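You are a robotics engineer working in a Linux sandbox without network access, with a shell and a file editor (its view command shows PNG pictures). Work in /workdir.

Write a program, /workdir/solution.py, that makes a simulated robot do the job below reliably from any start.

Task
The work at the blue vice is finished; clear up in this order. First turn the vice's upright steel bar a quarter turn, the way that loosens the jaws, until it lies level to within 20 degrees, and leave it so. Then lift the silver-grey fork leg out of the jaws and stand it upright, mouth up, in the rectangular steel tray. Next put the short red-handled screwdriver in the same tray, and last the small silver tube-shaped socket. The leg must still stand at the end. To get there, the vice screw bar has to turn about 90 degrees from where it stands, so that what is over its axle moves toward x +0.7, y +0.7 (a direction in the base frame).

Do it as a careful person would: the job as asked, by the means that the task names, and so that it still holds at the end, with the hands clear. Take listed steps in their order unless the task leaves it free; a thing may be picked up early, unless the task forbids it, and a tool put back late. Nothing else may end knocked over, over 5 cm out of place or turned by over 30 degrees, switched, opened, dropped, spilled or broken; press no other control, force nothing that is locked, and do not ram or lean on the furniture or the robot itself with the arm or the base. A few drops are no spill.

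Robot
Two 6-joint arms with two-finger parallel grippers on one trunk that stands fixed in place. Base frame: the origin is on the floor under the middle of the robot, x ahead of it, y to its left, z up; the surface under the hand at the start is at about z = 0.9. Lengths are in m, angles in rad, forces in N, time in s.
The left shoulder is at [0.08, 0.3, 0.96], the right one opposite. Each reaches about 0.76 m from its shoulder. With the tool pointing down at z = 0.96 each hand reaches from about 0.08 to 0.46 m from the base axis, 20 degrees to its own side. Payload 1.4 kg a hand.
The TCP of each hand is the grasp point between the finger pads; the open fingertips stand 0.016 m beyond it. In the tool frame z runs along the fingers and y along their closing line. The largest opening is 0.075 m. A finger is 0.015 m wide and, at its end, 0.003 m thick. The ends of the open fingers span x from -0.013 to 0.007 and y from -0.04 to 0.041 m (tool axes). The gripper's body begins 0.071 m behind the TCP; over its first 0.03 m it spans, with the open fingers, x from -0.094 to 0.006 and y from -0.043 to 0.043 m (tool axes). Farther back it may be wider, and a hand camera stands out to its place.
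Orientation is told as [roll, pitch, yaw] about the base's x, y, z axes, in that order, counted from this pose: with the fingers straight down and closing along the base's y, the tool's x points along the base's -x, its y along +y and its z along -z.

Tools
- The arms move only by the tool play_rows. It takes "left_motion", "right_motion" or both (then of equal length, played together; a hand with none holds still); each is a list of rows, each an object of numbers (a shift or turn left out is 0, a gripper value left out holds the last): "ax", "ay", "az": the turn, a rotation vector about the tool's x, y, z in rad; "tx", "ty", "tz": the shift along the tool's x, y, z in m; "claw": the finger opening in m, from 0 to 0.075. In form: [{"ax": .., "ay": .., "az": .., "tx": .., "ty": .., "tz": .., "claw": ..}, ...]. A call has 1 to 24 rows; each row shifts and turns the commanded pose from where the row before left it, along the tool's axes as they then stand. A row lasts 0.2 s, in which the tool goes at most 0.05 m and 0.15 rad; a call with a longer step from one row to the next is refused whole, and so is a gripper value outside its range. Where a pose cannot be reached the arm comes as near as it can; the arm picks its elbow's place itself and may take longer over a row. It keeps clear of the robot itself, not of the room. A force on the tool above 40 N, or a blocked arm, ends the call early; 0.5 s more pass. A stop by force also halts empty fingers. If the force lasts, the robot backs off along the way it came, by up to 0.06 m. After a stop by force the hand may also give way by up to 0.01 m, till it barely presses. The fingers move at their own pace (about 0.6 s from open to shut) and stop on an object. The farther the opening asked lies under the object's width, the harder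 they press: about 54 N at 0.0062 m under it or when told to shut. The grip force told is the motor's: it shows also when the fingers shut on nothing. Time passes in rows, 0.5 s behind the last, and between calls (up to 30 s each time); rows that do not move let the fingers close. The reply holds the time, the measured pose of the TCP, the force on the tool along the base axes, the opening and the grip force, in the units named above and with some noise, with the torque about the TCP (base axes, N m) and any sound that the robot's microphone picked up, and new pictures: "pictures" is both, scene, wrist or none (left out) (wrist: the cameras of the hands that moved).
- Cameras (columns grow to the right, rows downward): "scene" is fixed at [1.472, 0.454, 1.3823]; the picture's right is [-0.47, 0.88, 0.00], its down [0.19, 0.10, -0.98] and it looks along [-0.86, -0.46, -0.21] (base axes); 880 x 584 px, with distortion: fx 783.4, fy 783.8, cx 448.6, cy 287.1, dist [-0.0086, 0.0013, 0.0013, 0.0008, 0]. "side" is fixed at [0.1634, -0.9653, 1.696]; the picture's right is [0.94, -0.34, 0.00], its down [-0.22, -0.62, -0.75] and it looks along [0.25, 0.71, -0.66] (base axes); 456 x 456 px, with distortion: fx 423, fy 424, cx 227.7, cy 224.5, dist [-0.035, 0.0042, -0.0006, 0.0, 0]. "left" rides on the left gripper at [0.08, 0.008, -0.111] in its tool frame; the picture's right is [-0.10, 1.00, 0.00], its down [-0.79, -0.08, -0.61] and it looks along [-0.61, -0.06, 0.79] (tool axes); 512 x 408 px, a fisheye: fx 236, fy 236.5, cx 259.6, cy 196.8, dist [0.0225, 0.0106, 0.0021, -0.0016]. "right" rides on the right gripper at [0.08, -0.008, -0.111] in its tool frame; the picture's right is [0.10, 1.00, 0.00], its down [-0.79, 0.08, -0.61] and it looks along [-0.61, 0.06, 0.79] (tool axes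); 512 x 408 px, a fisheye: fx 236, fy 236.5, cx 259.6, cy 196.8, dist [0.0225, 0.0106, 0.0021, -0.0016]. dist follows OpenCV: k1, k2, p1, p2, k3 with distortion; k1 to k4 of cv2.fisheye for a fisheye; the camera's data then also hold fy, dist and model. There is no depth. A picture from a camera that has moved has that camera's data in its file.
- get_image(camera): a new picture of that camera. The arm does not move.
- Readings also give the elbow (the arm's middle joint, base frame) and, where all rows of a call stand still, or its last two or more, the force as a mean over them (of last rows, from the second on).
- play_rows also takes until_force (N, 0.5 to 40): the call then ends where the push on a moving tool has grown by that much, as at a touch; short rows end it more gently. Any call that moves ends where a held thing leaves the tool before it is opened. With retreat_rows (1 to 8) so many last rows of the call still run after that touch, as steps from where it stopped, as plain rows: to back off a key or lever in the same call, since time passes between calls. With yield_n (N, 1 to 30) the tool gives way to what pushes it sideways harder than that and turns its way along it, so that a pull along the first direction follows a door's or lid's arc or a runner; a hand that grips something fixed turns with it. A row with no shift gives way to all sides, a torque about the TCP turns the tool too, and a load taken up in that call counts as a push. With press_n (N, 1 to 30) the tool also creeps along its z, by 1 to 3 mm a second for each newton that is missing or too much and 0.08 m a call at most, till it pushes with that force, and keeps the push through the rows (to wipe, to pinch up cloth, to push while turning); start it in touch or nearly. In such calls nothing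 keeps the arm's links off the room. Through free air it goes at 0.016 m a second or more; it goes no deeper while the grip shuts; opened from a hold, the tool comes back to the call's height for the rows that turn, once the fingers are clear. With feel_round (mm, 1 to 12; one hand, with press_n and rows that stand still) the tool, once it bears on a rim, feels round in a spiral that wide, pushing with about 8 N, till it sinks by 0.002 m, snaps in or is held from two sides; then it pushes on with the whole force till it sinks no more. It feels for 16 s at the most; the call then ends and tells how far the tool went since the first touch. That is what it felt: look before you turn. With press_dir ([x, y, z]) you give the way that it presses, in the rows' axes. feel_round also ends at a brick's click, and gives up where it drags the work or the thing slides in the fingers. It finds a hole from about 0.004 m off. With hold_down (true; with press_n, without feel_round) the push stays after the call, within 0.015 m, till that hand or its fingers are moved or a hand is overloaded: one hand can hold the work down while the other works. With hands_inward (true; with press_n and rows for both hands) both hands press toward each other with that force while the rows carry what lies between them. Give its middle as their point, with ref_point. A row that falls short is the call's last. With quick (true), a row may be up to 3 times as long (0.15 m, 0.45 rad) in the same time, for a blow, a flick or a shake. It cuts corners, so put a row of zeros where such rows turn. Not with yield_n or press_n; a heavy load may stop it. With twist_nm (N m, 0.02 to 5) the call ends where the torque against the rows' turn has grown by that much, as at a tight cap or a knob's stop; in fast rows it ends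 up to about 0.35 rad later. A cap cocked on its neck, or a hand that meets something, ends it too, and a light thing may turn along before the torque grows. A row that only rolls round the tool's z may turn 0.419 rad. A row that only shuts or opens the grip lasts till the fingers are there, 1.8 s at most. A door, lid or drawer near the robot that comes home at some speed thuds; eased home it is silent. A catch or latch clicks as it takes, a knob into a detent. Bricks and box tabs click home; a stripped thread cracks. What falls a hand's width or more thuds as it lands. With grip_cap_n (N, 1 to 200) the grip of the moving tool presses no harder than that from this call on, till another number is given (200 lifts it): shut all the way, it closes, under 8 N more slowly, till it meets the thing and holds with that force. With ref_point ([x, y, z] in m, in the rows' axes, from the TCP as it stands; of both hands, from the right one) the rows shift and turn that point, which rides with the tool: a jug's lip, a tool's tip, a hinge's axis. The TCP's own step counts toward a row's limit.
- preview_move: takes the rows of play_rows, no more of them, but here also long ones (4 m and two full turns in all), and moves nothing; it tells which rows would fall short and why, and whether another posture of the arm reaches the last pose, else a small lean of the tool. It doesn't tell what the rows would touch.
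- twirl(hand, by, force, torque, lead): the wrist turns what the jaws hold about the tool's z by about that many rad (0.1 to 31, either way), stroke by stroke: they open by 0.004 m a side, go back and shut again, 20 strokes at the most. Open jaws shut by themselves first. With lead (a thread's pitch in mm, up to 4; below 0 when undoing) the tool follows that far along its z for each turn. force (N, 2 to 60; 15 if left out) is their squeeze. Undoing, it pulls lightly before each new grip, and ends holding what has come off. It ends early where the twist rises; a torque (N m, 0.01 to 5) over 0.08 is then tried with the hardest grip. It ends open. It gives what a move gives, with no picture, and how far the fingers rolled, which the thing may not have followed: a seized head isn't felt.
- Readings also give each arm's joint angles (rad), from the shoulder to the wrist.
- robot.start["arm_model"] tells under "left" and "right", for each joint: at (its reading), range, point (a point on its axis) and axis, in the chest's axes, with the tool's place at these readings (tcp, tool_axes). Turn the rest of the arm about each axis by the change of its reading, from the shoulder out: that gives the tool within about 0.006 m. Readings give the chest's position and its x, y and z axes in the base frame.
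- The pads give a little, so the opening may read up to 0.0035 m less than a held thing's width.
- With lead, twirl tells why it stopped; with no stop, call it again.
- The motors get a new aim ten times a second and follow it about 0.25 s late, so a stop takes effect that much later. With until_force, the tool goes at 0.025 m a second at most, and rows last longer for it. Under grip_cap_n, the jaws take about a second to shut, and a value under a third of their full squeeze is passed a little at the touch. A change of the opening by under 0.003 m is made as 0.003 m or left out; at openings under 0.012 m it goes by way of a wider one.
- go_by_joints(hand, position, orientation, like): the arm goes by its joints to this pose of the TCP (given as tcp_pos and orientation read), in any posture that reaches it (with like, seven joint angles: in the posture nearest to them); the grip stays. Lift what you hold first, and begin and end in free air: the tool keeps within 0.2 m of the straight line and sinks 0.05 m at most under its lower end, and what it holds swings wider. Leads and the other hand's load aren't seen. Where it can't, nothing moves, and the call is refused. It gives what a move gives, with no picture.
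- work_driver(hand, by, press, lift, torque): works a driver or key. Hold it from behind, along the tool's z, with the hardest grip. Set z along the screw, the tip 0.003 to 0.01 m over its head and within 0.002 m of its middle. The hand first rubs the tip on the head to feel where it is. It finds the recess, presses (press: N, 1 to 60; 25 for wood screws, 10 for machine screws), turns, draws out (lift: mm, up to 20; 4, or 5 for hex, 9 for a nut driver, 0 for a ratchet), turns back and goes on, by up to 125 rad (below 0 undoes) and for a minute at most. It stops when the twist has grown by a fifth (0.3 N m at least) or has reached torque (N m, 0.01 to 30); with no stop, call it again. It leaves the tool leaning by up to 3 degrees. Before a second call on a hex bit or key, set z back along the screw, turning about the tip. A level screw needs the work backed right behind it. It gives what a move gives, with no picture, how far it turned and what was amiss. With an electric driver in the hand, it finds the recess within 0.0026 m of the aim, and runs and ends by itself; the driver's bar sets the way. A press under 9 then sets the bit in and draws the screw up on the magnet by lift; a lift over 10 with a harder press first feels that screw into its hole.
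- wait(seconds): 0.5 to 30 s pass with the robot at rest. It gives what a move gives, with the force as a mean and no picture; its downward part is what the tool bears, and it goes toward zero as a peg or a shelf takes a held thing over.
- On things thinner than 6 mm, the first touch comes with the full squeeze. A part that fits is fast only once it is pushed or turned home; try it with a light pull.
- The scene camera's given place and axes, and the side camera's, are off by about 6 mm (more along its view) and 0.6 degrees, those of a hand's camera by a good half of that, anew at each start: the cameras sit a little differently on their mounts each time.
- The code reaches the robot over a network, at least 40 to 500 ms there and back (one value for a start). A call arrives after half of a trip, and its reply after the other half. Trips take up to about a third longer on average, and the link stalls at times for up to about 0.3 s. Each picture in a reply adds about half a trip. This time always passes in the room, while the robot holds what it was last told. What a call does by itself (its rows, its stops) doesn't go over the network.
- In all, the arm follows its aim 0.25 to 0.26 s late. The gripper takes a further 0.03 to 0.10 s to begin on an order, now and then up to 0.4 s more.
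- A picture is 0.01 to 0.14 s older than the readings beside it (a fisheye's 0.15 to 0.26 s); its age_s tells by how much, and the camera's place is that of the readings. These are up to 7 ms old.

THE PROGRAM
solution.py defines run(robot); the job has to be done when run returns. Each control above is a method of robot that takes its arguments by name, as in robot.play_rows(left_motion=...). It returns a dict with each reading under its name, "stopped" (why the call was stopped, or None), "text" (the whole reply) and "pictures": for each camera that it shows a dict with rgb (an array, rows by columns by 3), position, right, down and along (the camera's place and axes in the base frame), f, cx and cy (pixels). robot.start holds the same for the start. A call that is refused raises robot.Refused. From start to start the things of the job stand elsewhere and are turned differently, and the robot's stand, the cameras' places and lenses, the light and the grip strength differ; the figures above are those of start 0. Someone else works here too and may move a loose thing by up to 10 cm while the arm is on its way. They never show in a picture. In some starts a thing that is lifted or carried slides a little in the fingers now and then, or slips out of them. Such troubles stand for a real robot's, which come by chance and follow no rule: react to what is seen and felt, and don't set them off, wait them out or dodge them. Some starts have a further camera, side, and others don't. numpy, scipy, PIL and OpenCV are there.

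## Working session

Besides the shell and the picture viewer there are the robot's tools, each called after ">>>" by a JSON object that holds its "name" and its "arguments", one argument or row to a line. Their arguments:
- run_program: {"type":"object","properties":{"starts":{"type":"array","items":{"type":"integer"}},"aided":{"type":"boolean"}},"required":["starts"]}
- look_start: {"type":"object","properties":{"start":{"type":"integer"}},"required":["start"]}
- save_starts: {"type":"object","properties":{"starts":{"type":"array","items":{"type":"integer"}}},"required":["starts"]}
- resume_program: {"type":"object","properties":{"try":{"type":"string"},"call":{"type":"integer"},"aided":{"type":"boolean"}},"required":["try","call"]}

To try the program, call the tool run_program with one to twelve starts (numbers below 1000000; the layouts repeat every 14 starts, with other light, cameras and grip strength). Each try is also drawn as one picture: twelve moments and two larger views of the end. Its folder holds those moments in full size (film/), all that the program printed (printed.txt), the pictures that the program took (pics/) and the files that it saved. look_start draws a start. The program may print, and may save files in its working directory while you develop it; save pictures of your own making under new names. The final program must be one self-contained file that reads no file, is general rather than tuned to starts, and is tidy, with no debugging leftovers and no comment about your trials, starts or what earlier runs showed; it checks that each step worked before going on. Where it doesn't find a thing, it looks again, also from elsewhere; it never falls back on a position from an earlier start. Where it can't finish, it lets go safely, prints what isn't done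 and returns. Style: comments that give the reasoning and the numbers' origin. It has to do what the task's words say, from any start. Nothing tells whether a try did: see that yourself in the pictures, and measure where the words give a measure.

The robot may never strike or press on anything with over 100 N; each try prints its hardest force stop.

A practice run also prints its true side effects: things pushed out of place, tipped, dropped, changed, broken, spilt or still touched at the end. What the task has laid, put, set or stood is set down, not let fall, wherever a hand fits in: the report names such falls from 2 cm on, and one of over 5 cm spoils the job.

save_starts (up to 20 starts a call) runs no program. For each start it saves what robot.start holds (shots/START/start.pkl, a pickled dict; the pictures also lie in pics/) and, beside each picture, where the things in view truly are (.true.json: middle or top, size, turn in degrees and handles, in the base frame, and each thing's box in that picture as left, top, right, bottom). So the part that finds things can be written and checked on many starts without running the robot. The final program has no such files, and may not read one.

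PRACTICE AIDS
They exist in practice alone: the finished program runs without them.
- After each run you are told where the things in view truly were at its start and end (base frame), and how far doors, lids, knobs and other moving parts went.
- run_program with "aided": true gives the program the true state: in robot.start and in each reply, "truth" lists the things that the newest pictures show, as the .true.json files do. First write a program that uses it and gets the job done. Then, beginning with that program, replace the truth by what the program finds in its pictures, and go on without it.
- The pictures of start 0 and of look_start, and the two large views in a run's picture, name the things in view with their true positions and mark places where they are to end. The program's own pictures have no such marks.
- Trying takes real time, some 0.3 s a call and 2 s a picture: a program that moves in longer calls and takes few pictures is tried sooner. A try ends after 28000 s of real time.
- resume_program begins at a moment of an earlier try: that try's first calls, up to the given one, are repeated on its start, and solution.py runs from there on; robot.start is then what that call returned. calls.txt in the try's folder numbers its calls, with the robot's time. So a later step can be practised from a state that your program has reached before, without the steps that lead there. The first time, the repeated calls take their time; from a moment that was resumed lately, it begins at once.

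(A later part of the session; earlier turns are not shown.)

```bash
cd /workdir && cat src/f_job.py src/i_small.py src/j_run.py
```

```text
# ------------------------------------------------------------------- looking and keeping clear

def level_way(heading):
    return np.array([np.cos(heading), np.sin(heading), 0])


def tightness(margin):
    """The cost of a margin; 8 mm, twice the hand's usual miss, make it e times smaller."""
    return np.exp(-margin / 0.008)


class Bench:
    """The two arms, the cameras and what is known of the things on the bench."""

    def __init__(self, robot):
        self.belief = Belief()
        self.arms = [Arm(robot, side, self.belief) for side in ("left", "right")]
        self.sight = Sight(robot, self.belief)
        self.pictures, self.fits = [], {}

    def where(self, name):
        return self.belief.pose(name)

    def other(self, arm):
        return self.arms[arm is self.arms[0]]

    def lose(self, name):
        """Forget where a thing was, so that it is searched for without bias."""
        self.belief.frames.pop(name, None)

    def look(self, *cameras):
        """Take pictures (with every camera, if none is named) and refine all that is known."""
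        self.pictures = [self.sight.take(camera) for camera in cameras or self.sight.fixed + ["left", "right"]]
        self.fits = {name: [] for name in SHAPES}
        for name in LOOSE:
            if name in self.belief.frames:  # it may have been nudged since the last look
                self.belief.loosen(name, spread((0.001, 0.001, 0), (0, 0, 0.5 * DEG)))
        for picture in self.pictures:
            arm = self.belief.arms.get(picture.camera)
            if arm and arm.opening > OPEN - 0.001:
                self.sight.calibrate(picture)
            for name in SHAPES:
                if name in self.belief.frames:
                    self.fits[name].append(self.sight.track(picture, name))

    def shows(self, name):
        """Whether the last look shows a thing, where it was believed to be or anywhere else."""
        return seen(self.fits[name]) or self.sight.discover(self.pictures, name)

    def find(self, name, free):
        """Make sure of a thing's place: by the last look, else from elsewhere with the free arms."""
        for heading, out in itertools.product((-0.2, 0.4, -0.8), (0.19, 0.3)):
            if self.shows(name):
                return
            for arm in free:
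                pose = self.drawn_back(arm, heading, out)
                if out < 0.2 or "vice" in self.belief.frames and self.clearance(arm, [arm.joints_for(pose)]) > 0.04:
                    self.travel(arm, pose)
            self.look()
        if not self.shows(name):
            raise GiveUp(f"the {name} can't be found")

    def gaps(self, centres, radii, ignore=()):
        """How far each of these balls is from the bench and from all known things."""
        gaps = [np.full(centres.shape[:-1], 1.0)]
        if "vice" in self.belief.frames and "bench" not in ignore:  # its front edge runs under the jaws
            local = self.where("vice").inner(centres)
            gaps.append(np.hypot(np.maximum(-local[..., 0], 0), np.maximum(local[..., 2], 0)))
        for name in set(SHAPES) & set(self.belief.frames) - set(ignore):
            local = self.where(name).inner(centres)
            if name == "tray":  # its wall, 22 mm from foot to rim
                gaps.append(np.hypot(np.maximum(np.abs(beyond_rim(local) + 0.011) - 0.011, 0),
                                     np.maximum(local[..., 2] - RIM_HEIGHT, 0)))
            else:  # a touch may topple the leg, so it counts as 15 mm thicker
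                gaps.append(SHAPES[name].distance(local) - 0.015 * (name == "leg"))
        return np.min(gaps, axis=0) - radii

    def clearance(self, arm, path):
        """The least gap between the arm, with its hand open, and anything known along a joint path."""
        centres, radii = (np.array(part) for part in zip(*(arm.balls(q, OPEN) for q in path)))
        return self.gaps(centres, radii).min()

    def drawn_back(self, arm, heading, out=0.19):
        """A pose close to the arm's own foot, well above the bench and short of the vice."""
        return Pose(arm.foot * [1, 1, 0] + out * level_way(heading) + (BENCH + 0.2) * UP, tool_axes(heading, 35 * DEG))

    def travel(self, arm, pose):
        """Go to a pose by the joints, hand open: straight if that is clear, else by way of the arm's foot."""
        goal = arm.joints_for(pose)
        if goal is None:
            raise GiveUp(f"the {arm.side} arm can't reach where it has to go")
        out, back = (arm.joints_for(self.drawn_back(arm, arm.sense * q[0])) for q in (arm.q, goal))
        routes = []
        for stops in ([], [out], [back], [out, back]):
            stops = [arm.q] + stops + [goal]
            path = np.concatenate([np.linspace(a, b, int(np.abs(b - a).max() / 0.04) + 2)
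                                   for a, b in zip(stops, stops[1:])])
            routes.append((min(self.clearance(arm, path), 0.03) - 0.002 * len(stops), path))
        if not arm.follow(max(routes, key=lambda route: route[0])[1], FAST, claw=OPEN):
            raise GiveUp(f"the {arm.side} arm was stopped on its way")

    def watch(self, arm, name):
        """Draw the arm back with its camera toward a thing."""
        self.travel(arm, self.drawn_back(arm, np.clip(bearing(self.where(name).p - arm.foot), -0.9, 0.9)))

    def survey(self):
        """Bring both hands up to where they see the bench, and find everything."""
        for arm in self.arms:
            if arm.pose.p[2] < BENCH + 0.05:  # it starts low in front of the bench: back first, then up
                back = self.drawn_back(arm, bearing(arm.pose.p - arm.foot))
                arm.move(Pose([*back.p[:2], arm.pose.p[2] + 0.02], arm.pose.R), speed=FAST)
            self.travel(arm, self.drawn_back(arm, 0.0))
        self.look()
        for name in ("vice",) + LOOSE:
            self.find(name, self.arms)
        for picture in self.pictures:
            for name in ("leg", "bar"):
                self.sight.track(picture, name)


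# ----------------------------------------------------------------------------- the small things

TILTS = np.arange(25, 51, 5) * DEG  # tilt gives reach; beyond 50 degrees the camera meets the bench
HEADINGS = np.arange(-90, 91, 7.5) * DEG  # counted from the way out from the arm's foot
WRIST_STRAIN = 0.1  # per square rad of that; it keeps the wrist straight where nothing else decides
LIFT = RIM_HEIGHT + 0.017  # they travel low, so that a slip does no harm
RELEASE = 0.042  # the opening that lets them go
# Balls that cover each of them: place along its x, and radius.
BODIES = {"screwdriver": [(-0.017, 0.012), (0, 0.012), (0.02, 0.011), (0.045, 0.003), (0.062, 0.003), (0.08, 0.003)],
          "socket": [(0, 0.014)]}
Way = collections.namedtuple("Way", "strain grip spot heading opening")
# A thing in the hand: rest is its pose on the ground when the hand's heading is zero.
Load = collections.namedtuple("Load", "name tilt rest")


def low_grip(spot, heading, tilt):
    """The hand's pose round a small thing that rests on this spot, with the fingertips 2 mm over it."""
    # The tips' lowest corner is at (7, 16) mm in the tool's (x, z); it stands some 4 mm ahead of the TCP.
    height = 0.002 + 0.007 * np.sin(tilt) + 0.016 * np.cos(tilt)
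    return Pose(spot + height * UP - 0.004 * level_way(heading), tool_axes(heading, tilt))


def facing(grip):
    return unit(grip.R[:, 2] * [1, 1, 0])


def lifted(grip):
    """The pose in which a small thing is carried; drawn back a little, since reach ends with height."""
    return grip.shifted(LIFT * UP - 0.022 * facing(grip))


def load_of(bench, name, heading, tilt):
    """The closing fingers turn a lying thing into line, pointing toward the hand or away from it."""
    axis = bench.where(name).R[:, 0]
    if axis[2] > 0.7:
        return Load(name, tilt, STANDING)
    return Load(name, tilt, LYING.nudged(np.r_[0, 0, 0, np.pi * (axis @ level_way(heading) < 0) * UP]))


def body(load, grips):
    """Centres and radii of the balls that cover a thing in the shut fingers."""
    along, radii = np.transpose(BODIES[load.name])
    return grips.p[..., None, :] + (0.004 + load.rest.R[0, 0] * along[:, None]) * facing(grips), radii


def off_rim(bench, load, grips):
    """How far a gripped thing keeps outside the tray's overhanging rim as it is lifted."""
    (low, radii), (high, _) = body(load, grips), body(load, lifted(grips))
    return np.min([beyond_rim(bench.where("tray").inner(centres)) - radii for centres in (low, high)], axis=(0, -1))


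def holds(arm):
    """Whether the shut fingers have a small thing between them; both are 18 to 32 mm thick."""
    return 0.012 < arm.opening < 0.036


def moved(before, now):
    """Whether a thing lies so differently that the plan for it has to be made anew."""
    return norm(now.p - before.p) > 0.012 or abs(now.R[:, 0] @ before.R[:, 0]) < np.cos(12 * DEG)


def strains(bench, arm, load, grips, opening):
    """How awkward a grip is at each of several places: it grows fast as reach or room run out."""
    spare = np.minimum(arm.spare_reach(grips.p, grips.R), arm.spare_reach(lifted(grips).p, grips.R))
    strain, hand = np.where(spare > 0, tightness(spare), np.inf), hand_balls(opening)
    grips = Pose(grips.p[spare > 0], grips.R)
    centres = grips.p[:, None] + hand[:, :3] @ grips.R.T
    strain[spare > 0] += (
        tightness(bench.gaps(centres, hand[:, 3], (load.name, "bench"))).sum(1) / 2
        + tightness(bench.gaps(*body(load, grips), (load.name, "bench", "tray")).min(1))
        # The fingertips belong on the bench, but the camera (the last ball) has to stay off it.
        + tightness(bench.gaps(centres[:, -1], hand[-1, 3], (load.name,))))
    return strain


def easiest(arm, ways):
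    """The way of least strain whose grip the joints allow with 7 degrees to spare, also lifted and backed off."""
    for way in sorted(ways, key=lambda way: way.strain):
        poses = way.grip, lifted(way.grip), way.grip.backed(0.11)
        if np.isfinite(way.strain) and all(arm.joints_for(pose, slack=7 * DEG) is not None for pose in poses):
            return way
    return None


def way_to_take(bench, arm, name, tilt):
    thing, ways = bench.where(name), []
    spot = bench.sight.ground(thing.p).p
    for offset in HEADINGS:
        heading = bearing(spot - arm.foot) + offset
        load, grip = load_of(bench, name, heading, tilt), low_grip(spot, heading, tilt)
        skew = np.arcsin(min(abs(thing.R[:, 0] @ grip.R[:, 1]), 1))
        if skew < 45 * DEG:  # else the fingers wouldn't turn it into line
            # Both things are 24 mm thick, a tilted finger is 25 mm long there, and 12 mm a side are spare.
            opening = min(0.024 / np.cos(skew) + 0.025 * np.tan(skew) + 0.024, OPEN)
            strain = (strains(bench, arm, load, Pose([grip.p], grip.R), opening)[0]
                      + tightness(0.06 * (48 * DEG - skew)) + WRIST_STRAIN * offset ** 2
                      + tightness(off_rim(bench, load, grip) + 0.008))  # a little way under the rim is no touch
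            ways.append(Way(strain, grip, spot, heading, opening))
    return easiest(arm, ways)


def way_to_put(bench, arm, load):
    tray, ways = bench.where("tray"), []
    spots = tray.outer(floor_grid(0.015, 0.015))
    for offset in HEADINGS:
        heading = bearing(tray.p - arm.foot) + offset
        grips = low_grip(spots, heading, load.tilt)
        centres, radii = body(load, grips)
        # At the height of their middles the sloping wall stands 5 mm outside the floor's edge.
        room = ((TRAY_FLOOR + 0.005 - np.abs(tray.inner(centres)[..., :2])).min(-1) - radii).min(1)
        strain = strains(bench, arm, load, grips, RELEASE) + tightness(room) + WRIST_STRAIN * offset ** 2
        best = strain.argmin()
        ways.append(Way(strain[best], Pose(grips.p[best], grips.R), spots[best], heading, RELEASE))
    return easiest(arm, ways)


def plan(bench, name):
    """The arm and tilt with which a thing is most easily both taken and laid down, and how to take it."""
    plans = []
    for arm, tilt in itertools.product(bench.arms, TILTS):
        way = way_to_take(bench, arm, name, tilt)
        then = way and way_to_put(bench, arm, load_of(bench, name, way.heading, tilt))
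        if then:
            plans.append((way.strain + then.strain, arm, tilt, way))
    return min(plans, key=lambda entry: entry[0])[1:] if plans else None


def take(bench, arm, name, tilt, way):
    """Look twice, reach in and grip; False if the thing has gone elsewhere or was missed."""
    planned = bench.where(name)

    def grip(back):
        return low_grip(bench.sight.ground(bench.where(name).p).p, way.heading, tilt).backed(back)

    bench.travel(arm, grip(0.11))
    for back in (0.05, 0.02):  # at the nearer look the tips are still higher than the things
        bench.look()
        if not bench.shows(name) or moved(planned, bench.where(name)):
            bench.belief.place(name, planned, on_bench(0.005, 8 * DEG))  # the hand may hide its true place
            arm.move(arm.pose.backed(0.06), partly=True)
            return False
        arm.move(grip(back), claw=OPEN if back > 0.02 else way.opening, partly=True)
        arm.settle(grip(back))
    arm.move(grip(-0.003), speed=CREEP, partly=True)  # friction stops it some 3 mm short
    arm.settle(grip(0), within=0.005)
    arm.grip(0)
    if not holds(arm):
        let_go(arm, way.opening)
        return False
    return True


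def lift(bench, arm, load):
    """Lift the gripped thing; first slide it out from under the tray's rim and off the bench's edge."""
    shifts = np.array([far * level_way(heading) for far in np.arange(0, 0.1, 0.01)
                       for heading in np.arange(12) * 30 * DEG])
    for margin in (0.008, 0.03):
        start, ends = arm.pose, arm.pose.shifted(shifts)
        free = ((off_rim(bench, load, ends) > margin)
                & (off_rim(bench, load, start.shifted(shifts / 2)) > min(off_rim(bench, load, start), margin) - 0.003))
        # Should it slip, it is to land a hand's width from the edge.
        near_edge = np.maximum(0.08 - bench.where("vice").inner(lifted(ends).p)[:, 0], 0)
        cost = norm(shifts) + 2 * near_edge + 0.01 * strains(bench, arm, load, ends, arm.opening)
        shift = shifts[np.where(free, cost, np.inf).argmin()]
        if shift.any():
            start = start.shifted(shift + 0.004 * UP)
            arm.move(start, speed=CREEP, partly=True)
            arm.settle(start, within=0.006)
        arm.move(lifted(start).shifted(0.007 * UP), partly=True)  # friction and sag keep it 7 to 16 mm low
        if arm.pose.p[2] > lifted(start).p[2] - 0.016 or not holds(arm):
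            return
        arm.move(start)
    raise GiveUp(f"the {load.name} is caught under something")


def carry(bench, arm, load, goal):
    """Carry the thing level to a pose: straight, or bowed toward the arm's foot to pass leg and vice."""
    half, routes = arm.pose.nudged(arm.pose.twist_to(goal) / 2), []
    for bow in (0.0, 0.04, 0.08):
        path = arm.line([half.shifted(bow * unit((arm.foot - half.p) * [1, 1, 0])), goal])
        if path:
            gap = min(bench.gaps(*balls, ("bench",) + LOOSE).min()
                      for q in path for balls in (arm.balls(q), body(load, arm.true_pose(q))))
            routes.append((min(gap, 0.015) - 0.05 * bow, path))
    arm.follow(max(routes, key=lambda route: route[0], default=(0, None))[1], SLOW)


def put(bench, arm, load):
    """Carry the held thing low over the bench and lay it in the tray, unless it slips on the way."""
    for _ in range(4):
        tray, way = bench.where("tray"), way_to_put(bench, arm, load)
        if way is None:
            raise GiveUp("the tray is out of reach")
        if holds(arm):
            carry(bench, arm, load, lifted(way.grip))
        if not holds(arm):
            return
        bench.look()
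        bench.find("tray", [bench.other(arm)])
        if not moved(tray, bench.where("tray")):
            spot = bench.where("tray").outer(tray.inner(way.spot))
            grip = low_grip(spot, way.heading, load.tilt)
            arm.move(lifted(grip), grip, speed=CREEP, partly=True)
            if arm.pose.p[2] > grip.p[2] + 0.004:  # only downward: sideways it would push the tray
                arm.settle(arm.pose.shifted((grip.p[2] - arm.pose.p[2]) * UP))
            return
    raise GiveUp("the tray doesn't stay in one place")


def let_go(arm, opening):
    """Open just enough and draw the fingers out along themselves."""
    arm.grip(opening)
    arm.move(arm.pose.backed(0.03), speed=CREEP, partly=True)
    arm.move(arm.pose.backed(0.08), partly=True)
    arm.grip(OPEN)


def fetch(bench, name, arm, tilt, way):
    """One attempt to take a thing to the tray; it ends with the hand empty and drawn back."""
    bench.watch(bench.other(arm), "tray")
    if take(bench, arm, name, tilt, way):
        load, taken = load_of(bench, name, way.heading, tilt), arm.pose
        try:
            lift(bench, arm, load)
            put(bench, arm, load)
        except GiveUp:  # it is set down where it lay
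            arm.move(*[lifted(taken)] * int(arm.pose.p[2] > taken.p[2] + 0.02), taken, partly=True)
            raise
        finally:  # laid down or slipped, it is now expected under the hand
            under = bench.sight.ground(arm.pose.p + 0.004 * facing(arm.pose), bearing(facing(arm.pose)))
            bench.belief.place(name, under @ load.rest, on_bench(0.005, 8 * DEG))
            let_go(arm, RELEASE)
    bench.watch(arm, name)


def stow(bench, name):
    """Put a small thing in the tray; if it is moved, missed or lost, find it and begin again."""
    doubted = False
    for _ in range(10):
        for thing in ("tray", name):
            bench.find(thing, bench.arms)
        if bench.sight.in_tray(bench.where(name).p):
            return
        chosen = plan(bench, name)
        if chosen:
            fetch(bench, name, *chosen)
        elif doubted:
            raise GiveUp(f"no arm reaches both the {name} and the tray")
        else:  # perhaps something else was taken for it
            doubted = True
            for arm in bench.arms:
                bench.travel(arm, bench.drawn_back(arm, -0.4))
            bench.lose(name)
        bench.look()
    raise GiveUp(f"the {name} doesn't get into the tray")


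# -------------------------------------------------------------------------------- the whole job

def check(bench):
    """Look once more, with the hands clear, whether all of it still holds."""
    for arm in bench.arms:
        bench.watch(arm, "tray")
    bench.lose("bar")
    bench.look()
    for name in ("bar", "tray", "leg", "screwdriver", "socket"):
        bench.find(name, bench.arms)
    if abs(bar_angle(bench) - LEVEL) > 20 * DEG:
        raise GiveUp("the bar isn't level")
    for name in ("leg", "screwdriver", "socket"):
        if not bench.sight.in_tray(bench.where(name).p):
            raise GiveUp(f"the {name} isn't in the tray")


def run(robot):
    bench = Bench(robot)
    steps = [("find the things", bench.survey),
             ("loosen the vice", lambda: loosen_vice(bench)),
             ("stand the leg in the tray", lambda: stand_leg(bench)),
             ("put the screwdriver in the tray", lambda: stow(bench, "screwdriver")),
             ("put the socket in the tray", lambda: stow(bench, "socket")),
             ("pass the last check", lambda: check(bench))]
    for done, (_, step) in enumerate(steps):
        try:
            step()
        except (GiveUp, robot.Refused) as why:
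            print(f"Stopped, as {why}. Not done: {', '.join(text for text, _ in steps[done:])}.")
            for arm in bench.arms:  # each step has let go of what it held
                with contextlib.suppress(GiveUp, robot.Refused):
                    bench.travel(arm, bench.drawn_back(arm, 0.0))
            return
    print("Done.")
```

```bash
cd /workdir && cat src/g_bar.py src/h_leg.py dbg.py mock.py t14.py summ.py show.sh
```

```text
# -------------------------------------------------------------------------------------- the bar

LEVEL = 90 * DEG


def bar_angle(bench):
    """How far the bar has gone from upright, its top toward the vice's left (-30 to 150 degrees)."""
    way = bench.where("bar").R[:, 2] @ bench.where("vice").R
    return wrap(np.arctan2(way[1], way[2]) - 60 * DEG, np.pi) + 60 * DEG


def pusher(bench, arm, side, angle, gap=0.0):
    """The shut fingers behind the bar's upper end, which leans so far to that side (1: left)."""
    vice = bench.where("vice")
    along = np.array([0, side * np.sin(angle), np.cos(angle)])
    ahead = np.array([0, side * np.cos(angle), -np.sin(angle)])
    # From the TCP to the bar's middle: first the fingers' flank pushes, at last their underside.
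    touch = 0.012 - 0.005 * np.sin(angle) ** 2
    # The jaw's body is 18 mm behind the bar, so the tips reach well over it only once beside that.
    depth = np.interp(angle, (55 * DEG, LEVEL), (-0.001, 0.007))
    point = vice.outer(AXLE + [depth, 0, 0] + 0.068 * along - (touch + gap) * ahead)
    return Pose(point, tool_axes(bearing(vice.outer(AXLE) - arm.foot), 50 * DEG))


def loosen_vice(bench):
    """Push the bar's top to the left: anticlockwise, seen from the front, undoes the screw."""
    arm = min(bench.arms, key=lambda arm: abs(bench.where("vice").inner(arm.foot)[1]))
    lag = 9 * DEG  # the soft arm trails by 11 mm under the bar's 4 N
    for _ in range(4):
        # Should it ever be past level, the other end is the upper one and goes to the right.
        side = 1 if bar_angle(bench) < LEVEL else -1
        angle = LEVEL - abs(bar_angle(bench) - LEVEL)
        bench.travel(arm, pusher(bench, arm, side, angle, 0.018).backed(0.05))
        bench.look(arm.side)
        arm.grip(0)
        arm.move(pusher(bench, arm, side, angle, 0.018))
        arm.settle(pusher(bench, arm, side, angle, 0.018), within=0.0025)
        arm.move(*[pusher(bench, arm, side, a) for a in np.linspace(angle, LEVEL + lag, 12)], speed=CREEP)
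        arm.rest()
        off = arm.pose.shifted(0.02 * UP)
        arm.move(off, off.backed(0.08), partly=True)
        bench.lose("bar")
        bench.watch(arm, "vice")
        bench.look()
        bench.find("bar", bench.arms)
        if abs(bar_angle(bench) - LEVEL) < 10 * DEG:  # half of what the task allows
            return
    raise GiveUp("the bar doesn't come level")


# -------------------------------------------------------------------------------------- the leg

LEG_WIDTH, LEG_WEIGHT = 0.039, 6.2
LEG_MARGIN = 0.03  # its foot passes so high over jaws and rim; the arm's bending is known to 15 mm


def leg_grip(arm, point, back=0.0):
    """The hand pointing away from its arm's foot, so far short of this point.

    It points 12 degrees upward, more in line with the arm than level, which adds 18 mm of reach.
    """
    heading = bearing(point - arm.foot)
    return Pose(point - back * level_way(heading), tool_axes(heading, 102 * DEG))


def leg_reach(arm, point):
    grip = leg_grip(arm, point)
    return arm.spare_reach(grip.p, grip.R)


def leg_spot(bench, arm):
    """Where on the tray's floor this arm best stands the leg, and the reach it has to spare there.

    The small things will go where the tray is nearest to their arm, so the leg keeps far from there.
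    """
    foot = min((arm.foot for arm in bench.arms), key=lambda foot: norm(foot - bench.where("screwdriver").p))
    spots = bench.where("tray").outer(floor_grid(0.038, 0.015))
    taken = spots[np.argmin(norm(spots - foot))]
    spare = np.array([leg_reach(arm, spot + (GRIP_HEIGHT + RIM_HEIGHT + LEG_MARGIN) * UP) for spot in spots])
    best = np.argmax(norm(spots - taken) - 0.15 * tightness(spare))
    return spots[best], spare[best]


def leg_foot(bench):
    return bench.where("leg").outer(-GRIP_HEIGHT * UP)


def upright(bench, arm, foot):
    """The hand's pose that holds the leg plumb with its foot at this point."""
    grip = leg_grip(arm, foot + GRIP_HEIGHT * UP)
    held = arm.pose.inverse() @ bench.where("leg")
    lean = np.cross((grip @ held).R[:, 2], UP)
    return Pose(grip.p, turn(lean) @ grip.R @ held.R) @ held.inverse()


def grip_leg(bench, arm):
    """Take the leg just under its flare: there it hangs plumb and can't slide down."""
    def grip(back, high=0.007):  # coming in so high keeps the left finger 20 mm over the lug
        return leg_grip(arm, bench.where("leg").p + high * UP, back)

    for _ in range(3):
        bench.travel(arm, grip(0.09))
        bench.look(arm.side)
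        arm.move(grip(0.04))
        arm.settle(grip(0.04))
        bench.look(arm.side)
        arm.move(grip(0.005), grip(-0.003, 0.0), speed=CREEP)  # friction stops it some 3 mm short
        bench.belief.loosen("leg", spread(0.002, 0.5 * DEG))
        bench.look(arm.side)
        if seen(bench.fits["leg"]) and norm(arm.pose.inner(bench.where("leg").p)) < 0.01:
            arm.grip(0)
            if abs(arm.opening - LEG_WIDTH) < 0.005:
                held = arm.pose.inverse() @ bench.where("leg")
                bench.belief.place("leg", Pose(held.p * [1, 0, 1], held.R), spread(0.002, DEG), arm.side)
                return
            arm.grip(OPEN)
        arm.move(grip(0.005), grip(0.09))
    raise GiveUp("the leg can't be gripped")


def carry_leg(bench, arm):
    """Lift the leg and set it on its spot, in one slow call.

    The leg's weight bends the arm by 8 cm.  At the end of a call the robot may take so much for a
    blocked arm and let it sink, so no call ends with the leg in the air.
    """
    vice, foot, spot = bench.where("vice"), leg_foot(bench), leg_spot(bench, arm)[0]
    if bench.sight.in_jaws(foot):
        way = [arm.pose.shifted((BENCH + JAW_TOP + LEG_MARGIN - foot[2]) * UP),
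               upright(bench, arm, vice.outer([0.03, -0.115, JAW_TOP + LEG_MARGIN]))]  # past the jaws' right end
    else:
        way = [arm.pose.shifted((BENCH + RIM_HEIGHT + LEG_MARGIN - foot[2]) * UP)]
    way += [upright(bench, arm, spot + high * UP) for high in (RIM_HEIGHT + LEG_MARGIN, -0.005)]
    arm.move(*way, speed=0.04, weight=LEG_WEIGHT, until_force=40)  # until_force slows it to 25 mm/s


def holds_leg(arm):
    """The tube is 39 mm thick, and 49 at the flare if it has slid."""
    return LEG_WIDTH - 0.008 < arm.opening < LEG_WIDTH + 0.012


def held_leg_stands(bench, arm):
    """Look whether the held leg's foot is on the tray's floor, and set the leg plumb over it."""
    for _ in range(4):
        # Between the pads it may have slid (tool x) and, above all, swung (about tool y).
        bench.belief.loosen("leg", spread((0.003, 0.001, 0.002), (DEG, 2.5 * DEG, DEG)))
        bench.look()
        if seen(bench.fits["leg"]):
            bench.find("tray", [bench.other(arm)])
            foot = bench.where("tray").inner(leg_foot(bench))
            # Its corners reach 26 mm from its axis; the wall would hold it 12 mm and more too high.
            if (np.abs(foot[:2]) > TRAY_FLOOR - 0.026).any() or foot[2] > FLOOR_HEIGHT + 0.012:
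                return False
            if bench.where("leg").lean < 2 * DEG:  # it would tip over at 7 degrees
                return True
            arm.settle(upright(bench, arm, leg_foot(bench)))
    return False


def let_go_of_leg(bench, arm):
    """Open and draw back; the leg is then expected to stand under where it was held."""
    standing = bench.sight.ground(leg_foot(bench), bench.where("leg").yaw).shifted(GRIP_HEIGHT * UP)
    bench.belief.place("leg", standing, on_bench(0.003 if holds_leg(arm) else 0.01, 4 * DEG))
    arm.grip(OPEN)
    point = arm.pose.p + 0.015 * UP  # up first, for the lug's sake
    arm.move(leg_grip(arm, point, 0.005), leg_grip(arm, point, 0.09), speed=CREEP, partly=True)


def stand_leg(bench):
    """Stand the leg in the tray; if it slips and lands on its foot, take it again."""
    def spare(arm):
        top = bench.where("leg").p + (JAW_TOP - SLIDE_TOP + LEG_MARGIN) * UP
        return min(leg_reach(arm, top), leg_spot(bench, arm)[1])

    for _ in range(5):
        for name in ("tray", "leg"):
            bench.find(name, bench.arms)
        if bench.sight.in_tray(leg_foot(bench)):
            return
        arm = max(bench.arms, key=spare)
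        if spare(arm) < 0:
            raise GiveUp("neither arm reaches both the leg and the tray")
        bench.watch(bench.other(arm), "tray")
        grip_leg(bench, arm)
        try:
            bench.look()
            bench.find("tray", [bench.other(arm)])
            for _ in range(3):
                carry_leg(bench, arm)
                if not holds_leg(arm) or held_leg_stands(bench, arm):
                    break
        finally:  # between the calls the leg always rests on its foot
            let_go_of_leg(bench, arm)
        bench.watch(arm, "tray")
        bench.look()
    raise GiveUp("the leg doesn't get into the tray")


# ---------------------------------------------------------------- development wrapper (not in the final file)
import pickle as _pk, time as _time, traceback as _tb
np.set_printoptions(precision=1, suppress=True, linewidth=200)
_LOG = open('dbg.txt', 'w'); _REC = []; _S = dict(n=0, job=None, truth={})
_TN = {'fork leg': 'leg', 'small steel tray': 'tray', 'red screwdriver': 'screwdriver', '16 mm socket': 'socket', 'vice screw bar': 'bar'}
def _log(*a): print(*a, file=_LOG, flush=True)
def _i(v): return '(%s)' % ','.join('%.0f' % x for x in v)
def _q(r, side): return np.array(r[side + '_joint angles'])[JOINTS]
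def _strip(r):
    r = dict(r); r['pictures'] = {c: dict(p, rgb=cv2.imencode('.png', p['rgb'])[1]) for c, p in (r.get('pictures') or {}).items()}; return r
class _Robot:
    def __init__(s, robot): s._r = robot; s.start = robot.start; s.Refused = robot.Refused; _REC.append(('start', {}, _strip(robot.start)))
    def __getattr__(s, name):
        def call(**kw):
            r = getattr(s._r, name)(**kw); _S['n'] += 1; _REC.append((name, kw, _strip(r)))
            if name == 'play_rows':
                side = 'left' if 'left_motion' in kw else 'right'; rows = kw[side + '_motion']; arm = _S['job'].belief.arms[side]
                rd = Pose(r[side + '_tcp_pos'], Rotation.from_euler('xyz', r[side + '_orientation']).as_matrix() @ TOOL_DOWN); lag = rd.twist_to(arm.aim)
                import sys; f = sys._getframe(2); st = []
                while f and len(st) < 7: st.append(f.f_code.co_name); f = f.f_back
                extra = {k: v for k, v in r.items() if not k.startswith(("left_", "right_", "chest")) and "allow a turn" not in k and k not in ('text', 'time', 'pictures', 'truth', 'stopped')}
                st = [x for x in st if x not in ('follow', 'g', 'run', 'move', '<module>', '<lambda>')][:2]
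                _log('%3d %s %s n%d' % (_S['n'], side[0], '<'.join(st), len(rows)), 'true', _i(arm.true_pose(np.array(r[side + '_joint angles'])[JOINTS]).p * 1000), 'lag', _i(lag[:3] * 1000), (lag[3:] / DEG).round(1),
                     'w%.1f' % (r[side + '_grip_width'] * 1000), 'el%.2f' % r[side + '_joint angles'][3], 'STOP ' + r['stopped'] if r['stopped'] else '', extra or '')
            if r.get('pictures') and r.get('truth'):
                o = []
                for t in r['truth']:
                    if t['name'] in _TN and 'top' not in t:
                        v = (t['now'] - 2250,) if 'now' in t else (*[round(1000 * c) for c in t['centre']], t['yaw'], t['tilt'])
                        if _S['truth'].get(t['name']) != v: o.append('%s %s' % (_TN[t['name']], v)); _S['truth'][t['name']] = v
                if o: _log('      TRUTH', '; '.join(o))
            return r
        return call
def _est(job):
    o = []
    for n, off in (('vice', [0, 0, 0]), ('leg', [0, 0, .162 - GRIP_HEIGHT]), ('tray', [0, 0, .016]), ('screwdriver', [.027, 0, 0]), ('socket', [0, 0, 0])):
        if n in job.belief.frames: p = job.where(n); o.append('%s %s y%.0f t%.1f' % (n[:4], _i(p.outer(off) * 1000), p.yaw / DEG, p.lean / DEG) if n != 'socket' else 'sock %s %s' % (_i(p.p * 1000), 'up' if p.R[2, 0] > .7 else 'y%.0f' % (p.yaw / DEG)))
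    if 'bar' in job.belief.frames: o.append('bar %.0f' % (bar_angle(job) / DEG))
    return '; '.join(o)
def _draw(p, fits):
    s = 2 if p.fisheye or p.camera == 'side' else 1.2
    im = cv2.resize((255 * (np.clip(p.rgb[..., ::-1], 0, 255) / 255) ** .8).astype(np.uint8), None, fx=s, fy=s, interpolation=cv2.INTER_CUBIC)
    for f in fits:
        if f.visible >= 8 and hasattr(f, 'agreeing') and len(f.agreeing) == len(f.points):
            for a, g in zip(f.pixels(f.twist, f.points), f.agreeing):
                cv2.circle(im, tuple((((a + .5) * s - .5) * 16).astype(int)), 16, ((0, 255, 0) if f.trusted else (0, 255, 255)) if g else (0, 0, 255), -1, cv2.LINE_AA, 4)
    return im[::-1, ::-1] if p.fisheye else im
def _wrap(cls, name, after):
    f = getattr(cls, name)
    def g(self, *a, **k):
        r = f(self, *a, **k); after(self, r, *a, **k); return r
    g.__name__ = name; setattr(cls, name, g)
def _after_look(job, r, *a, **k):
    for p in job.pictures:
        fs = [(n, f) for n, l in job.fits.items() for f in l if f.picture is p]
        _log('      look', p.camera, ' | '.join('%s%s %.2f/%d d%.1f' % (n[:4], '' if f.trusted else '*', f.share, f.visible, norm(f.twist[:3]) * 1000) for n, f in fs if f.visible >= 8))
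        cv2.imwrite('v%03d_%s.jpg' % (_S['n'], p.camera), _draw(p, [f for _, f in fs]))
    _log('      EST', _est(job))
_wrap(Bench, 'look', _after_look)
_wrap(Sight, 'discover', lambda s, r, pics, name, *a: _log('      discover', name, [p.camera for p in pics], r, _est(_S['job'])))
_init = Bench.__init__
def _init2(self, robot): _S['job'] = self; _init(self, robot)
Bench.__init__ = _init2
_run = run
def run(robot):
    t0 = _time.process_time()
    try: _run(_Robot(robot))
    except Exception: _log(_tb.format_exc()); print(_tb.format_exc()[-600:])
    _log('END cpu %.0f' % (_time.process_time() - t0), _est(_S['job'])); _pk.dump(_REC, open('rec.pkl', 'wb'))
"""kinematic mock: perfect arms, belief from truth"""
import pickle, json, glob, sys, time
exec(open('/workdir/core.py').read())
np.set_printoptions(precision=3,suppress=True,linewidth=200)
def truth(k):
    th={}
    for f in glob.glob(f'/workdir/shots/{k}/pics/*.true.json'):
        d=json.load(open(f))
        for t in (d if isinstance(d,list) else d['things']):
            if 'centre' in t and 'top' not in t: th[t['name']]=t
    return th
class Fake:
    class Refused(Exception): pass
    def __init__(s,k):
        s.start=pickle.load(open(f'/workdir/shots/{k}/start.pkl','rb')); s.r=dict(s.start,stopped=None); s.n=0; s.width=0
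    def play_rows(s,**kw):
        side='left' if 'left_motion' in kw else 'right'; arm=s.job.belief.arms[side]; rows=kw[side+'_motion']; s.n+=1
        for row in rows:
            assert norm(np.array([row[k] for k in('tx','ty','tz')]))<=.05 and norm(np.array([row[k] for k in('ax','ay','az')]))<=.15,row
        if 'until_force' in kw: s.slow=len(rows)
        q=arm.q; a=arm.chain.forward(q)[0]
        for row in rows:
            a=a@Pose([row[k] for k in('tx','ty','tz')],turn([row[k] for k in('ax','ay','az')]))
            q2=arm.chain.solve(a,q,np.zeros(6),0.0)
            if q2 is None: print('   aim out of reach',side,a.p)
            else: q=q2
        q=arm.chain.solve(arm.aim,q,np.zeros(6),0.0)
        s.r[side+'_joint angles']=np.insert(q,2,0); s.r[side+'_tcp_pos']=arm.aim.p
        s.r[side+'_orientation']=Rotation.from_matrix(arm.aim.R@TOOL_DOWN).as_euler('xyz')
        if 'claw' in rows[-1]: s.r[side+'_grip_width']=max(rows[-1]['claw'],s.width)
        return dict(s.r)
def make(k):
    rb=Fake(k); job=rb.job=Bench(rb); th=truth(k); b=job.belief
    P=lambda n,z:Pose([*th[n]['centre'][:2],z],turn([0,0,th[n]['yaw']*DEG]))
    b.place('vice',P('fork leg',.9),on_bench(.001,.01)); job.sight.furnish_vice()
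    b.place('tray',P('small steel tray',.9),on_bench(.001,.01))
    b.place('socket',P('16 mm socket',.9)@STANDING,on_bench(.001,.01))
    b.place('screwdriver',P('red screwdriver',.912)@Pose([-.027,0,0]),on_bench(.001,.01))
    return rb,job
# whole job on the kinematic mock, with random displacements
exec(open('mock.py').read())
rng=np.random.default_rng(int(sys.argv[1])); amp=float(sys.argv[2])
class Fit: trusted=True; share=1; visible=100
for k in list(range(14))*int(sys.argv[3]):
    rb,job=make(k); b=job.belief; note=''
    if amp:
        n=rng.choice(['screwdriver','socket','tray'])
        for _ in range(100):
            a=rng.uniform(0,7); p=job.where(n).shifted(rng.uniform(.3,1)*amp*level_way(a)); v=job.where('vice').inner(p.p)
            p=Pose(p.p,turn([0,0,rng.uniform(-.4,.4)*(n!='socket')])@p.R)
            pts=p.outer(floor_grid(-.026,.015) if n=='tray' else [[0,0,0],[.07*(n=='screwdriver'),0,0]])
            if job.where('vice').inner(pts)[:,0].min()>.02 and job.gaps(pts,.02,(n,'bench')).min()>0 and (n=='tray' or not job.sight.in_tray(p.p)): break
        b.place(n,p,on_bench(.001,.01)); note='%s->%s'%(n,p.p[:2])
    job.look=lambda *c:None; job.fits={n:[Fit]*(n!='bar') for n in SHAPES}
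    def disc(p,n):
        if n=='bar': b.place('bar',Pose(AXLE,turn([-LEVEL,0,0])),BAR_PLAY,'vice')
        return True
    job.sight.discover=disc
    try:
        step='ready'; job.survey(); b.place('bar',Pose(AXLE),BAR_PLAY,'vice')
        step='bar'; loosen_vice(job)
        step='leg'; rb.width=.039; stand_leg(job); rb.width=.023
        for step in('screwdriver','socket'): stow(job,step)
        check(job)
        print(k,'ok',rb.n,rb.slow) if not amp else None
    except GiveUp as e:
        import traceback; print(k,note,step,e,[f.lineno for f in traceback.extract_tb(e.__traceback__)][1:])
# per-run summary from rec.pkl (aided): moves by "someone", slips, slides
import pickle,sys,glob,re,numpy as np
for d in sorted(sum((glob.glob('runs/%s*'%a) for a in sys.argv[1:]),[])):
    L=open(d+'/dbg.txt').read().split('\n'); o=[]; T={}; tcp=None; g=None; last=''
    for l in L:
        m=re.match(r'\s*(\d+) (\w) (\S+) n\d+ true \((.*?)\) lag \((.*?)\)',l)
        if m:
            n=int(m[1]); fn=m[3]
            if not fn.startswith('rest'): last=fn; tcp=np.array(eval(m[4]),float); lag=eval(m[5])
            if 'STOP' in l: o.append('%d %s STOP %s'%(n,fn,l.split('STOP')[1].split('): ')[-1][:22]))
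            if fn=='grip<take': g=tcp.copy(),dict(T)
            if fn.startswith('grip<let_go'): g=None
            if fn.startswith('carry_leg') and max(map(abs,lag))>14: o.append('%d leglag %s'%(n,lag))
        if 'TRUTH' in l:
            for nm,v in re.findall(r'(\w+) \((.*?)\)',l):
                v=np.array(eval('['+v+']'),float); old=T.get(nm); T[nm]=v
                if nm=='leg' and last.startswith('carry_leg') and v[4]>1: o.append('%d leglean %d'%(n,v[4]))
                if nm=='tray' and old is not None and np.hypot(*(v-old)[:2])>2.5: o.append('%d tray moved %.0f'%(n,np.hypot(*(v-old)[:2])))
                if nm in('screwdriver','socket') and old is not None:
                    if g is not None and v[2]>935: 
                        s=v[2]-g[1][nm][2]-(tcp[2]-g[0][2])
                        if abs(s)>4 or nm=='socket' and v[4]>4: o.append('%d %s slid z%.0f tilt%d'%(n,nm[:4],s,v[4]))
                    elif g is None and np.hypot(*(v-old)[:2])>8 and not last.startswith('grip<let_go'): o.append('%d %s moved %.0f in %s to %s'%(n,nm[:4],np.hypot(*(v-old)[:2]),last,v[:2].astype(int)))
                    if nm=='socket' and g is None and v[4]>20 and old[4]<20: o.append('%d socket lies'%n)
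    print(d[5:],n,open(d+'/printed.txt').read().strip()[-90:],'|','; '.join(o))
#!/bin/bash
# show.sh RUN_GLOB FROM TO [l] : condensed log
for d in /workdir/runs/$1*; do echo "== $d"; awk -v a=${2:-0} -v b=${3:-9999} -v l=${4:-n} '{ if ($1 ~ /^[0-9]+$/) n=$1; if (n>=a && n<=b) { if ($1=="look" && l=="n") next; if ($3 ~ /^rest<take/) next; print } }' $d/dbg.txt | cut -c1-210; done
```

```bash
cd /workdir && ls; ls runs | tail -30; cat t17.py; cat noside.py; cat exp_drop.py
```

```text
base.py
build.sh
core.py
dbg.py
dev.py
errfit.py
errfit2.py
errfit3.py
exp1.py
exp2.py
exp3.py
exp4.py
exp_drop.py
fit0.py
lay.py
mock.py
model0.py
mont.py
motion0.py
noside.py
optmodel.py
optmodel2.py
pics
replay.py
runs
shots
show.sh
solution.py
src
start0
start1_model.txt
summ.py
t1.py
t10.py
t11.py
t12.py
t13.py
t14.py
t15.py
t16.py
t17.py
t2.py
t3.py
t4.py
t5.py
t6.py
t7.py
t8.py
t9.py
tmp
viz.py
014_start10
014_start11
014_start13
014_start14
014_start15
014_start16
014_start17
014_start18
014_start19
014_start2
014_start9
015_start2
015_start4
015_start9
016_start0
016_start10
016_start9
017_start20
017_start23
017_start24
018_start28
018_start29
018_start30
018_start31
018_start33
018_start34
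018_start35
018_start36
018_start39
018_start40
exec(open('mock.py').read())
for k in range(14):
    rb,b=make(k); L,R=b.arms; v=b.where('vice')
    d=lambda p,a:norm((p-a.foot)[:2])*1000
    o='%2d vice %s y%3.0f'%(k,(v.p[:2]*1000).round(),v.yaw/DEG)
    for n in('tray','screwdriver','socket'):
        p=b.where(n).p; o+=' | %s v%s L%.0f R%.0f'%(n[:3],(v.inner(p)[:2]*1000).round().astype(int),d(p,L),d(p,R))
    top=b.where('leg').p+(JAW_TOP-SLIDE_TOP+LEG_MARGIN)*UP
    o+=' | legspare %s'%[(round(1000*leg_reach(a,top)),round(1000*leg_spot(b,a)[1])) for a in b.arms]
    print(o)

_run2 = run
def run(robot):
    robot.start["pictures"].pop("side", None); _run2(robot)

# experiment: tip the socket out of the fingers at the first lift
_lift = lift; _n = [0]
def lift(bench, arm, load):
    _lift(bench, arm, load); _n[0] += 1
    if _n[0] <= 2:
        arm.move(Pose(arm.pose.p - .01 * UP + .03 * facing(arm.pose), tool_axes(bearing(facing(arm.pose)) + .5 * (-1) ** _n[0], load.tilt - 38 * DEG * (_n[0] == 1))), partly=True)
        arm.grip(.042); arm.move(arm.pose.backed(.03), partly=True); arm.grip(0)
TILTS = np.array([45, 50]) * DEG
def _run(robot):
    bench = Bench(robot); bench.survey(); stow(bench, 'socket'); print('stowed')
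```

```bash
cd /workdir && python t17.py; python summ.py 013 014 017 018 | cut -c1-420
```

```text
 0 vice [ 566. -114.] y-45 | tra v[ 144 -212] L808 R463 | scr v[ 215 -459] L951 R442 | soc v[ 115 -477] L870 R342 | legspare [(-6, -18), (74, 136)]
 1 vice [481. 270.] y  0 | tra v[ 159 -229] L635 R673 | scr v[ 167 -456] L763 R599 | soc v[ 139 -651] L882 R566 | legspare [(136, 26), (-48, 23)]
 2 vice [ 496. -114.] y-45 | tra v[ 190 -204] L813 R436 | scr v[ 168 -454] L885 R345 | soc v[ 175 -646] L999 R407 | legspare [(33, -22), (111, 155)]
 3 vice [531. 220.] y  0 | tra v[ 152 -254] L707 R678 | scr v[ 152 -598] L921 R628 | soc v[ 137 -458] L812 R611 | legspare [(109, 53), (-43, 17)]
 4 vice [481. 270.] y  0 | tra v[ 181 -240] L660 R686 | scr v[  59 -608] L798 R481 | soc v[  78 -503] L730 R503 | legspare [(136, 28), (-48, 20)]
 5 vice [481. 270.] y  0 | tra v[ 130 -229] L609 R648 | scr v[ 150 -584] L838 R571 | soc v[  37 -586] L768 R458 | legspare [(136, 47), (-48, 24)]
 6 vice [481. 270.] y  0 | tra v[ 144 -185] L605 R684 | scr v[ 161 -497] L785 R587 | soc v[  59 -542] L747 R481 | legspare [(136, 45), (-48, 23)]
 7 vice [481. 270.] y  0 | tra v[ 143 -227] L620 R660 | scr v[ 182 -505] L806 R606 | soc v[  44 -672] L842 R476 | legspare [(136, 26), (-48, 19)]
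 8 vice [531. 220.] y  0 | tra v[ 152 -203] L684 R699 | scr v[ 158 -479] L842 R630 | soc v[ 146 -635] L944 R628 | legspare [(109, 20), (-43, 32)]
 9 vice [431. 270.] y  0 | tra v[ 119 -269] L574 R575 | scr v[ 175 -509] L768 R550 | soc v[  48 -501] L677 R425 | legspare [(154, 75), (-26, 41)]
10 vice [431. 270.] y  0 | tra v[ 124 -216] L553 R608 | scr v[ 189 -591] L836 R561 | soc v[  86 -453] L665 R472 | legspare [(154, 128), (-26, 32)]
11 vice [431. 270.] y  0 | tra v[ 179 -205] L598 R660 | scr v[ 131 -474] L711 R511 | soc v[ 143 -683] L879 R526 | legspare [(154, 105), (-26, 51)]
12 vice [531. 270.] y  0 | tra v[ 170 -308] L725 R692 | scr v[ 144 -571] L860 R615 | soc v[ 118 -673] L917 R598 | legspare [(112, 49), (-73, 23)]
13 vice [481. 270.] y  0 | tra v[ 166 -221] L638 R683 | scr v[ 162 -540] L815 R583 | soc v[  72 -609] L807 R495 | legspare [(136, 21), (-48, 17)]
013_start1 133 ot done: put the screwdriver in the tray, put the socket in the tray, pass the last check. | 57 scre moved 103 in settle<take to [715 -98]; 87 tray moved 45; 92 tray moved 10; 100 scre slid z-143 tilt33; 102 scre slid z-143 tilt33
013_start2 61 he tray, put the screwdriver in the tray, put the socket in the tray, pass the last check. | 
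013_start3 118 d in scalar divide
  miss *= min(0.7, 0.015 / norm(miss[:3]), 0.08 / norm(miss[3:]))
Done. | 
013_start4 116 d in scalar divide
  miss *= min(0.7, 0.015 / norm(miss[:3]), 0.08 / norm(miss[3:]))
Done. | 
013_start5 120 d in scalar divide
  miss *= min(0.7, 0.015 / norm(miss[:3]), 0.08 / norm(miss[3:]))
Done. | 37 leglean 2
013_start6 118 Done. | 
013_start7 117 Done. | 
013_start8 123 d in scalar divide
  miss *= min(0.7, 0.015 / norm(miss[:3]), 0.08 / norm(miss[3:]))
Done. | 37 leglag (1, -1, -17); 37 leglean 4
014_start1 119 Done. | 
014_start10 118 Done. | 
014_start11 137 Done. | 57 scre moved 60 in settle<take to [ 597 -165]
014_start13 186 Done. | 56 scre moved 76 in settle<take to [ 660 -179]; 81 lift<stow STOP the held thing left th; 106 lift<stow STOP the held thing left th; 164 sock slid z-6 tilt2; 176 tray moved 3
014_start14 120 can't reach where it has to go. Not done: put the socket in the tray, pass the last check. | 
014_start15 118 Done. | 
014_start16 134 Done. | 47 leglean 2; 115 sock slid z7 tilt0
014_start17 121 Done. | 
014_start18 135 Done. | 88 sock moved 80 in settle<take to [ 566 -313]
014_start19 132 Done. | 50 scre moved 55 in travel<take to [ 633 -354]; 50 scre moved 16 in travel<take to [ 644 -366]; 53 scre moved 14 in travel<take to [ 652 -378]
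014_start2 127 Done. | 
014_start9 121 Done. | 
017_start20 121 stowed | 33 socket lies; 81 carry<put STOP the held thing left th; 108 sock slid z-3 tilt90
017_start23 81 h the {name} and the tray")
<run_path>.GiveUp: no arm reaches both the socket and the tray | 34 socket lies; 72 sock moved 92 in take<stow to [ 565 -137]
017_start24 100 stowed | 63 socket lies; 86 sock slid z-4 tilt90
018_start28 125 Done. | 42 leglean 2; 59 scre moved 69 in settle<take to [ 359 -558]; 83 carry<put STOP the held thing left th; 88 scre moved 162 in travel<watch to [ 452 -425]; 105 sock slid z-16 tilt2; 117 sock moved 47 in travel<watch to [ 477 -352]
018_start29 104 Done. | 69 scre moved 24 in travel<watch to [592  55]; 96 sock moved 22 in travel<watch to [625   4]
018_start30 143 Done. | 46 leglean 3; 70 lift<fetch STOP the held thing left th; 75 scre moved 15 in travel<watch to [ 306 -555]; 103 scre moved 18 in travel<watch to [ 463 -360]; 135 sock moved 27 in travel<watch to [ 497 -322]
018_start31 121 Done. | 50 scre moved 76 in settle<take to [ 620 -422]; 84 scre moved 20 in travel<watch to [679 -77]; 113 sock moved 26 in travel<watch to [ 703 -113]
018_start33 107 Done. | 70 scre moved 16 in travel<watch to [556  16]; 99 sock moved 18 in travel<watch to [528  60]
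018_start34 70 ot done: put the screwdriver in the tray, put the socket in the tray, pass the last check. | 50 scre moved 79 in settle<take to [ 681 -155]
018_start35 108 Done. | 70 scre moved 23 in travel<watch to [557  42]; 100 sock moved 24 in travel<watch to [625   3]
018_start36 109 Done. | 70 scre moved 16 in travel<watch to [632  -9]; 101 sock moved 19 in travel<watch to [596  47]
018_start39 119 Done. | 69 scre moved 25 in travel<watch to [622  28]; 78 sock moved 53 in take<fetch to [ 573 -360]; 111 sock moved 22 in travel<watch to [565  78]
018_start40 111 Done. | 73 scre moved 29 in travel<watch to [ 675 -125]; 103 sock moved 21 in travel<watch to [654 -83]
```

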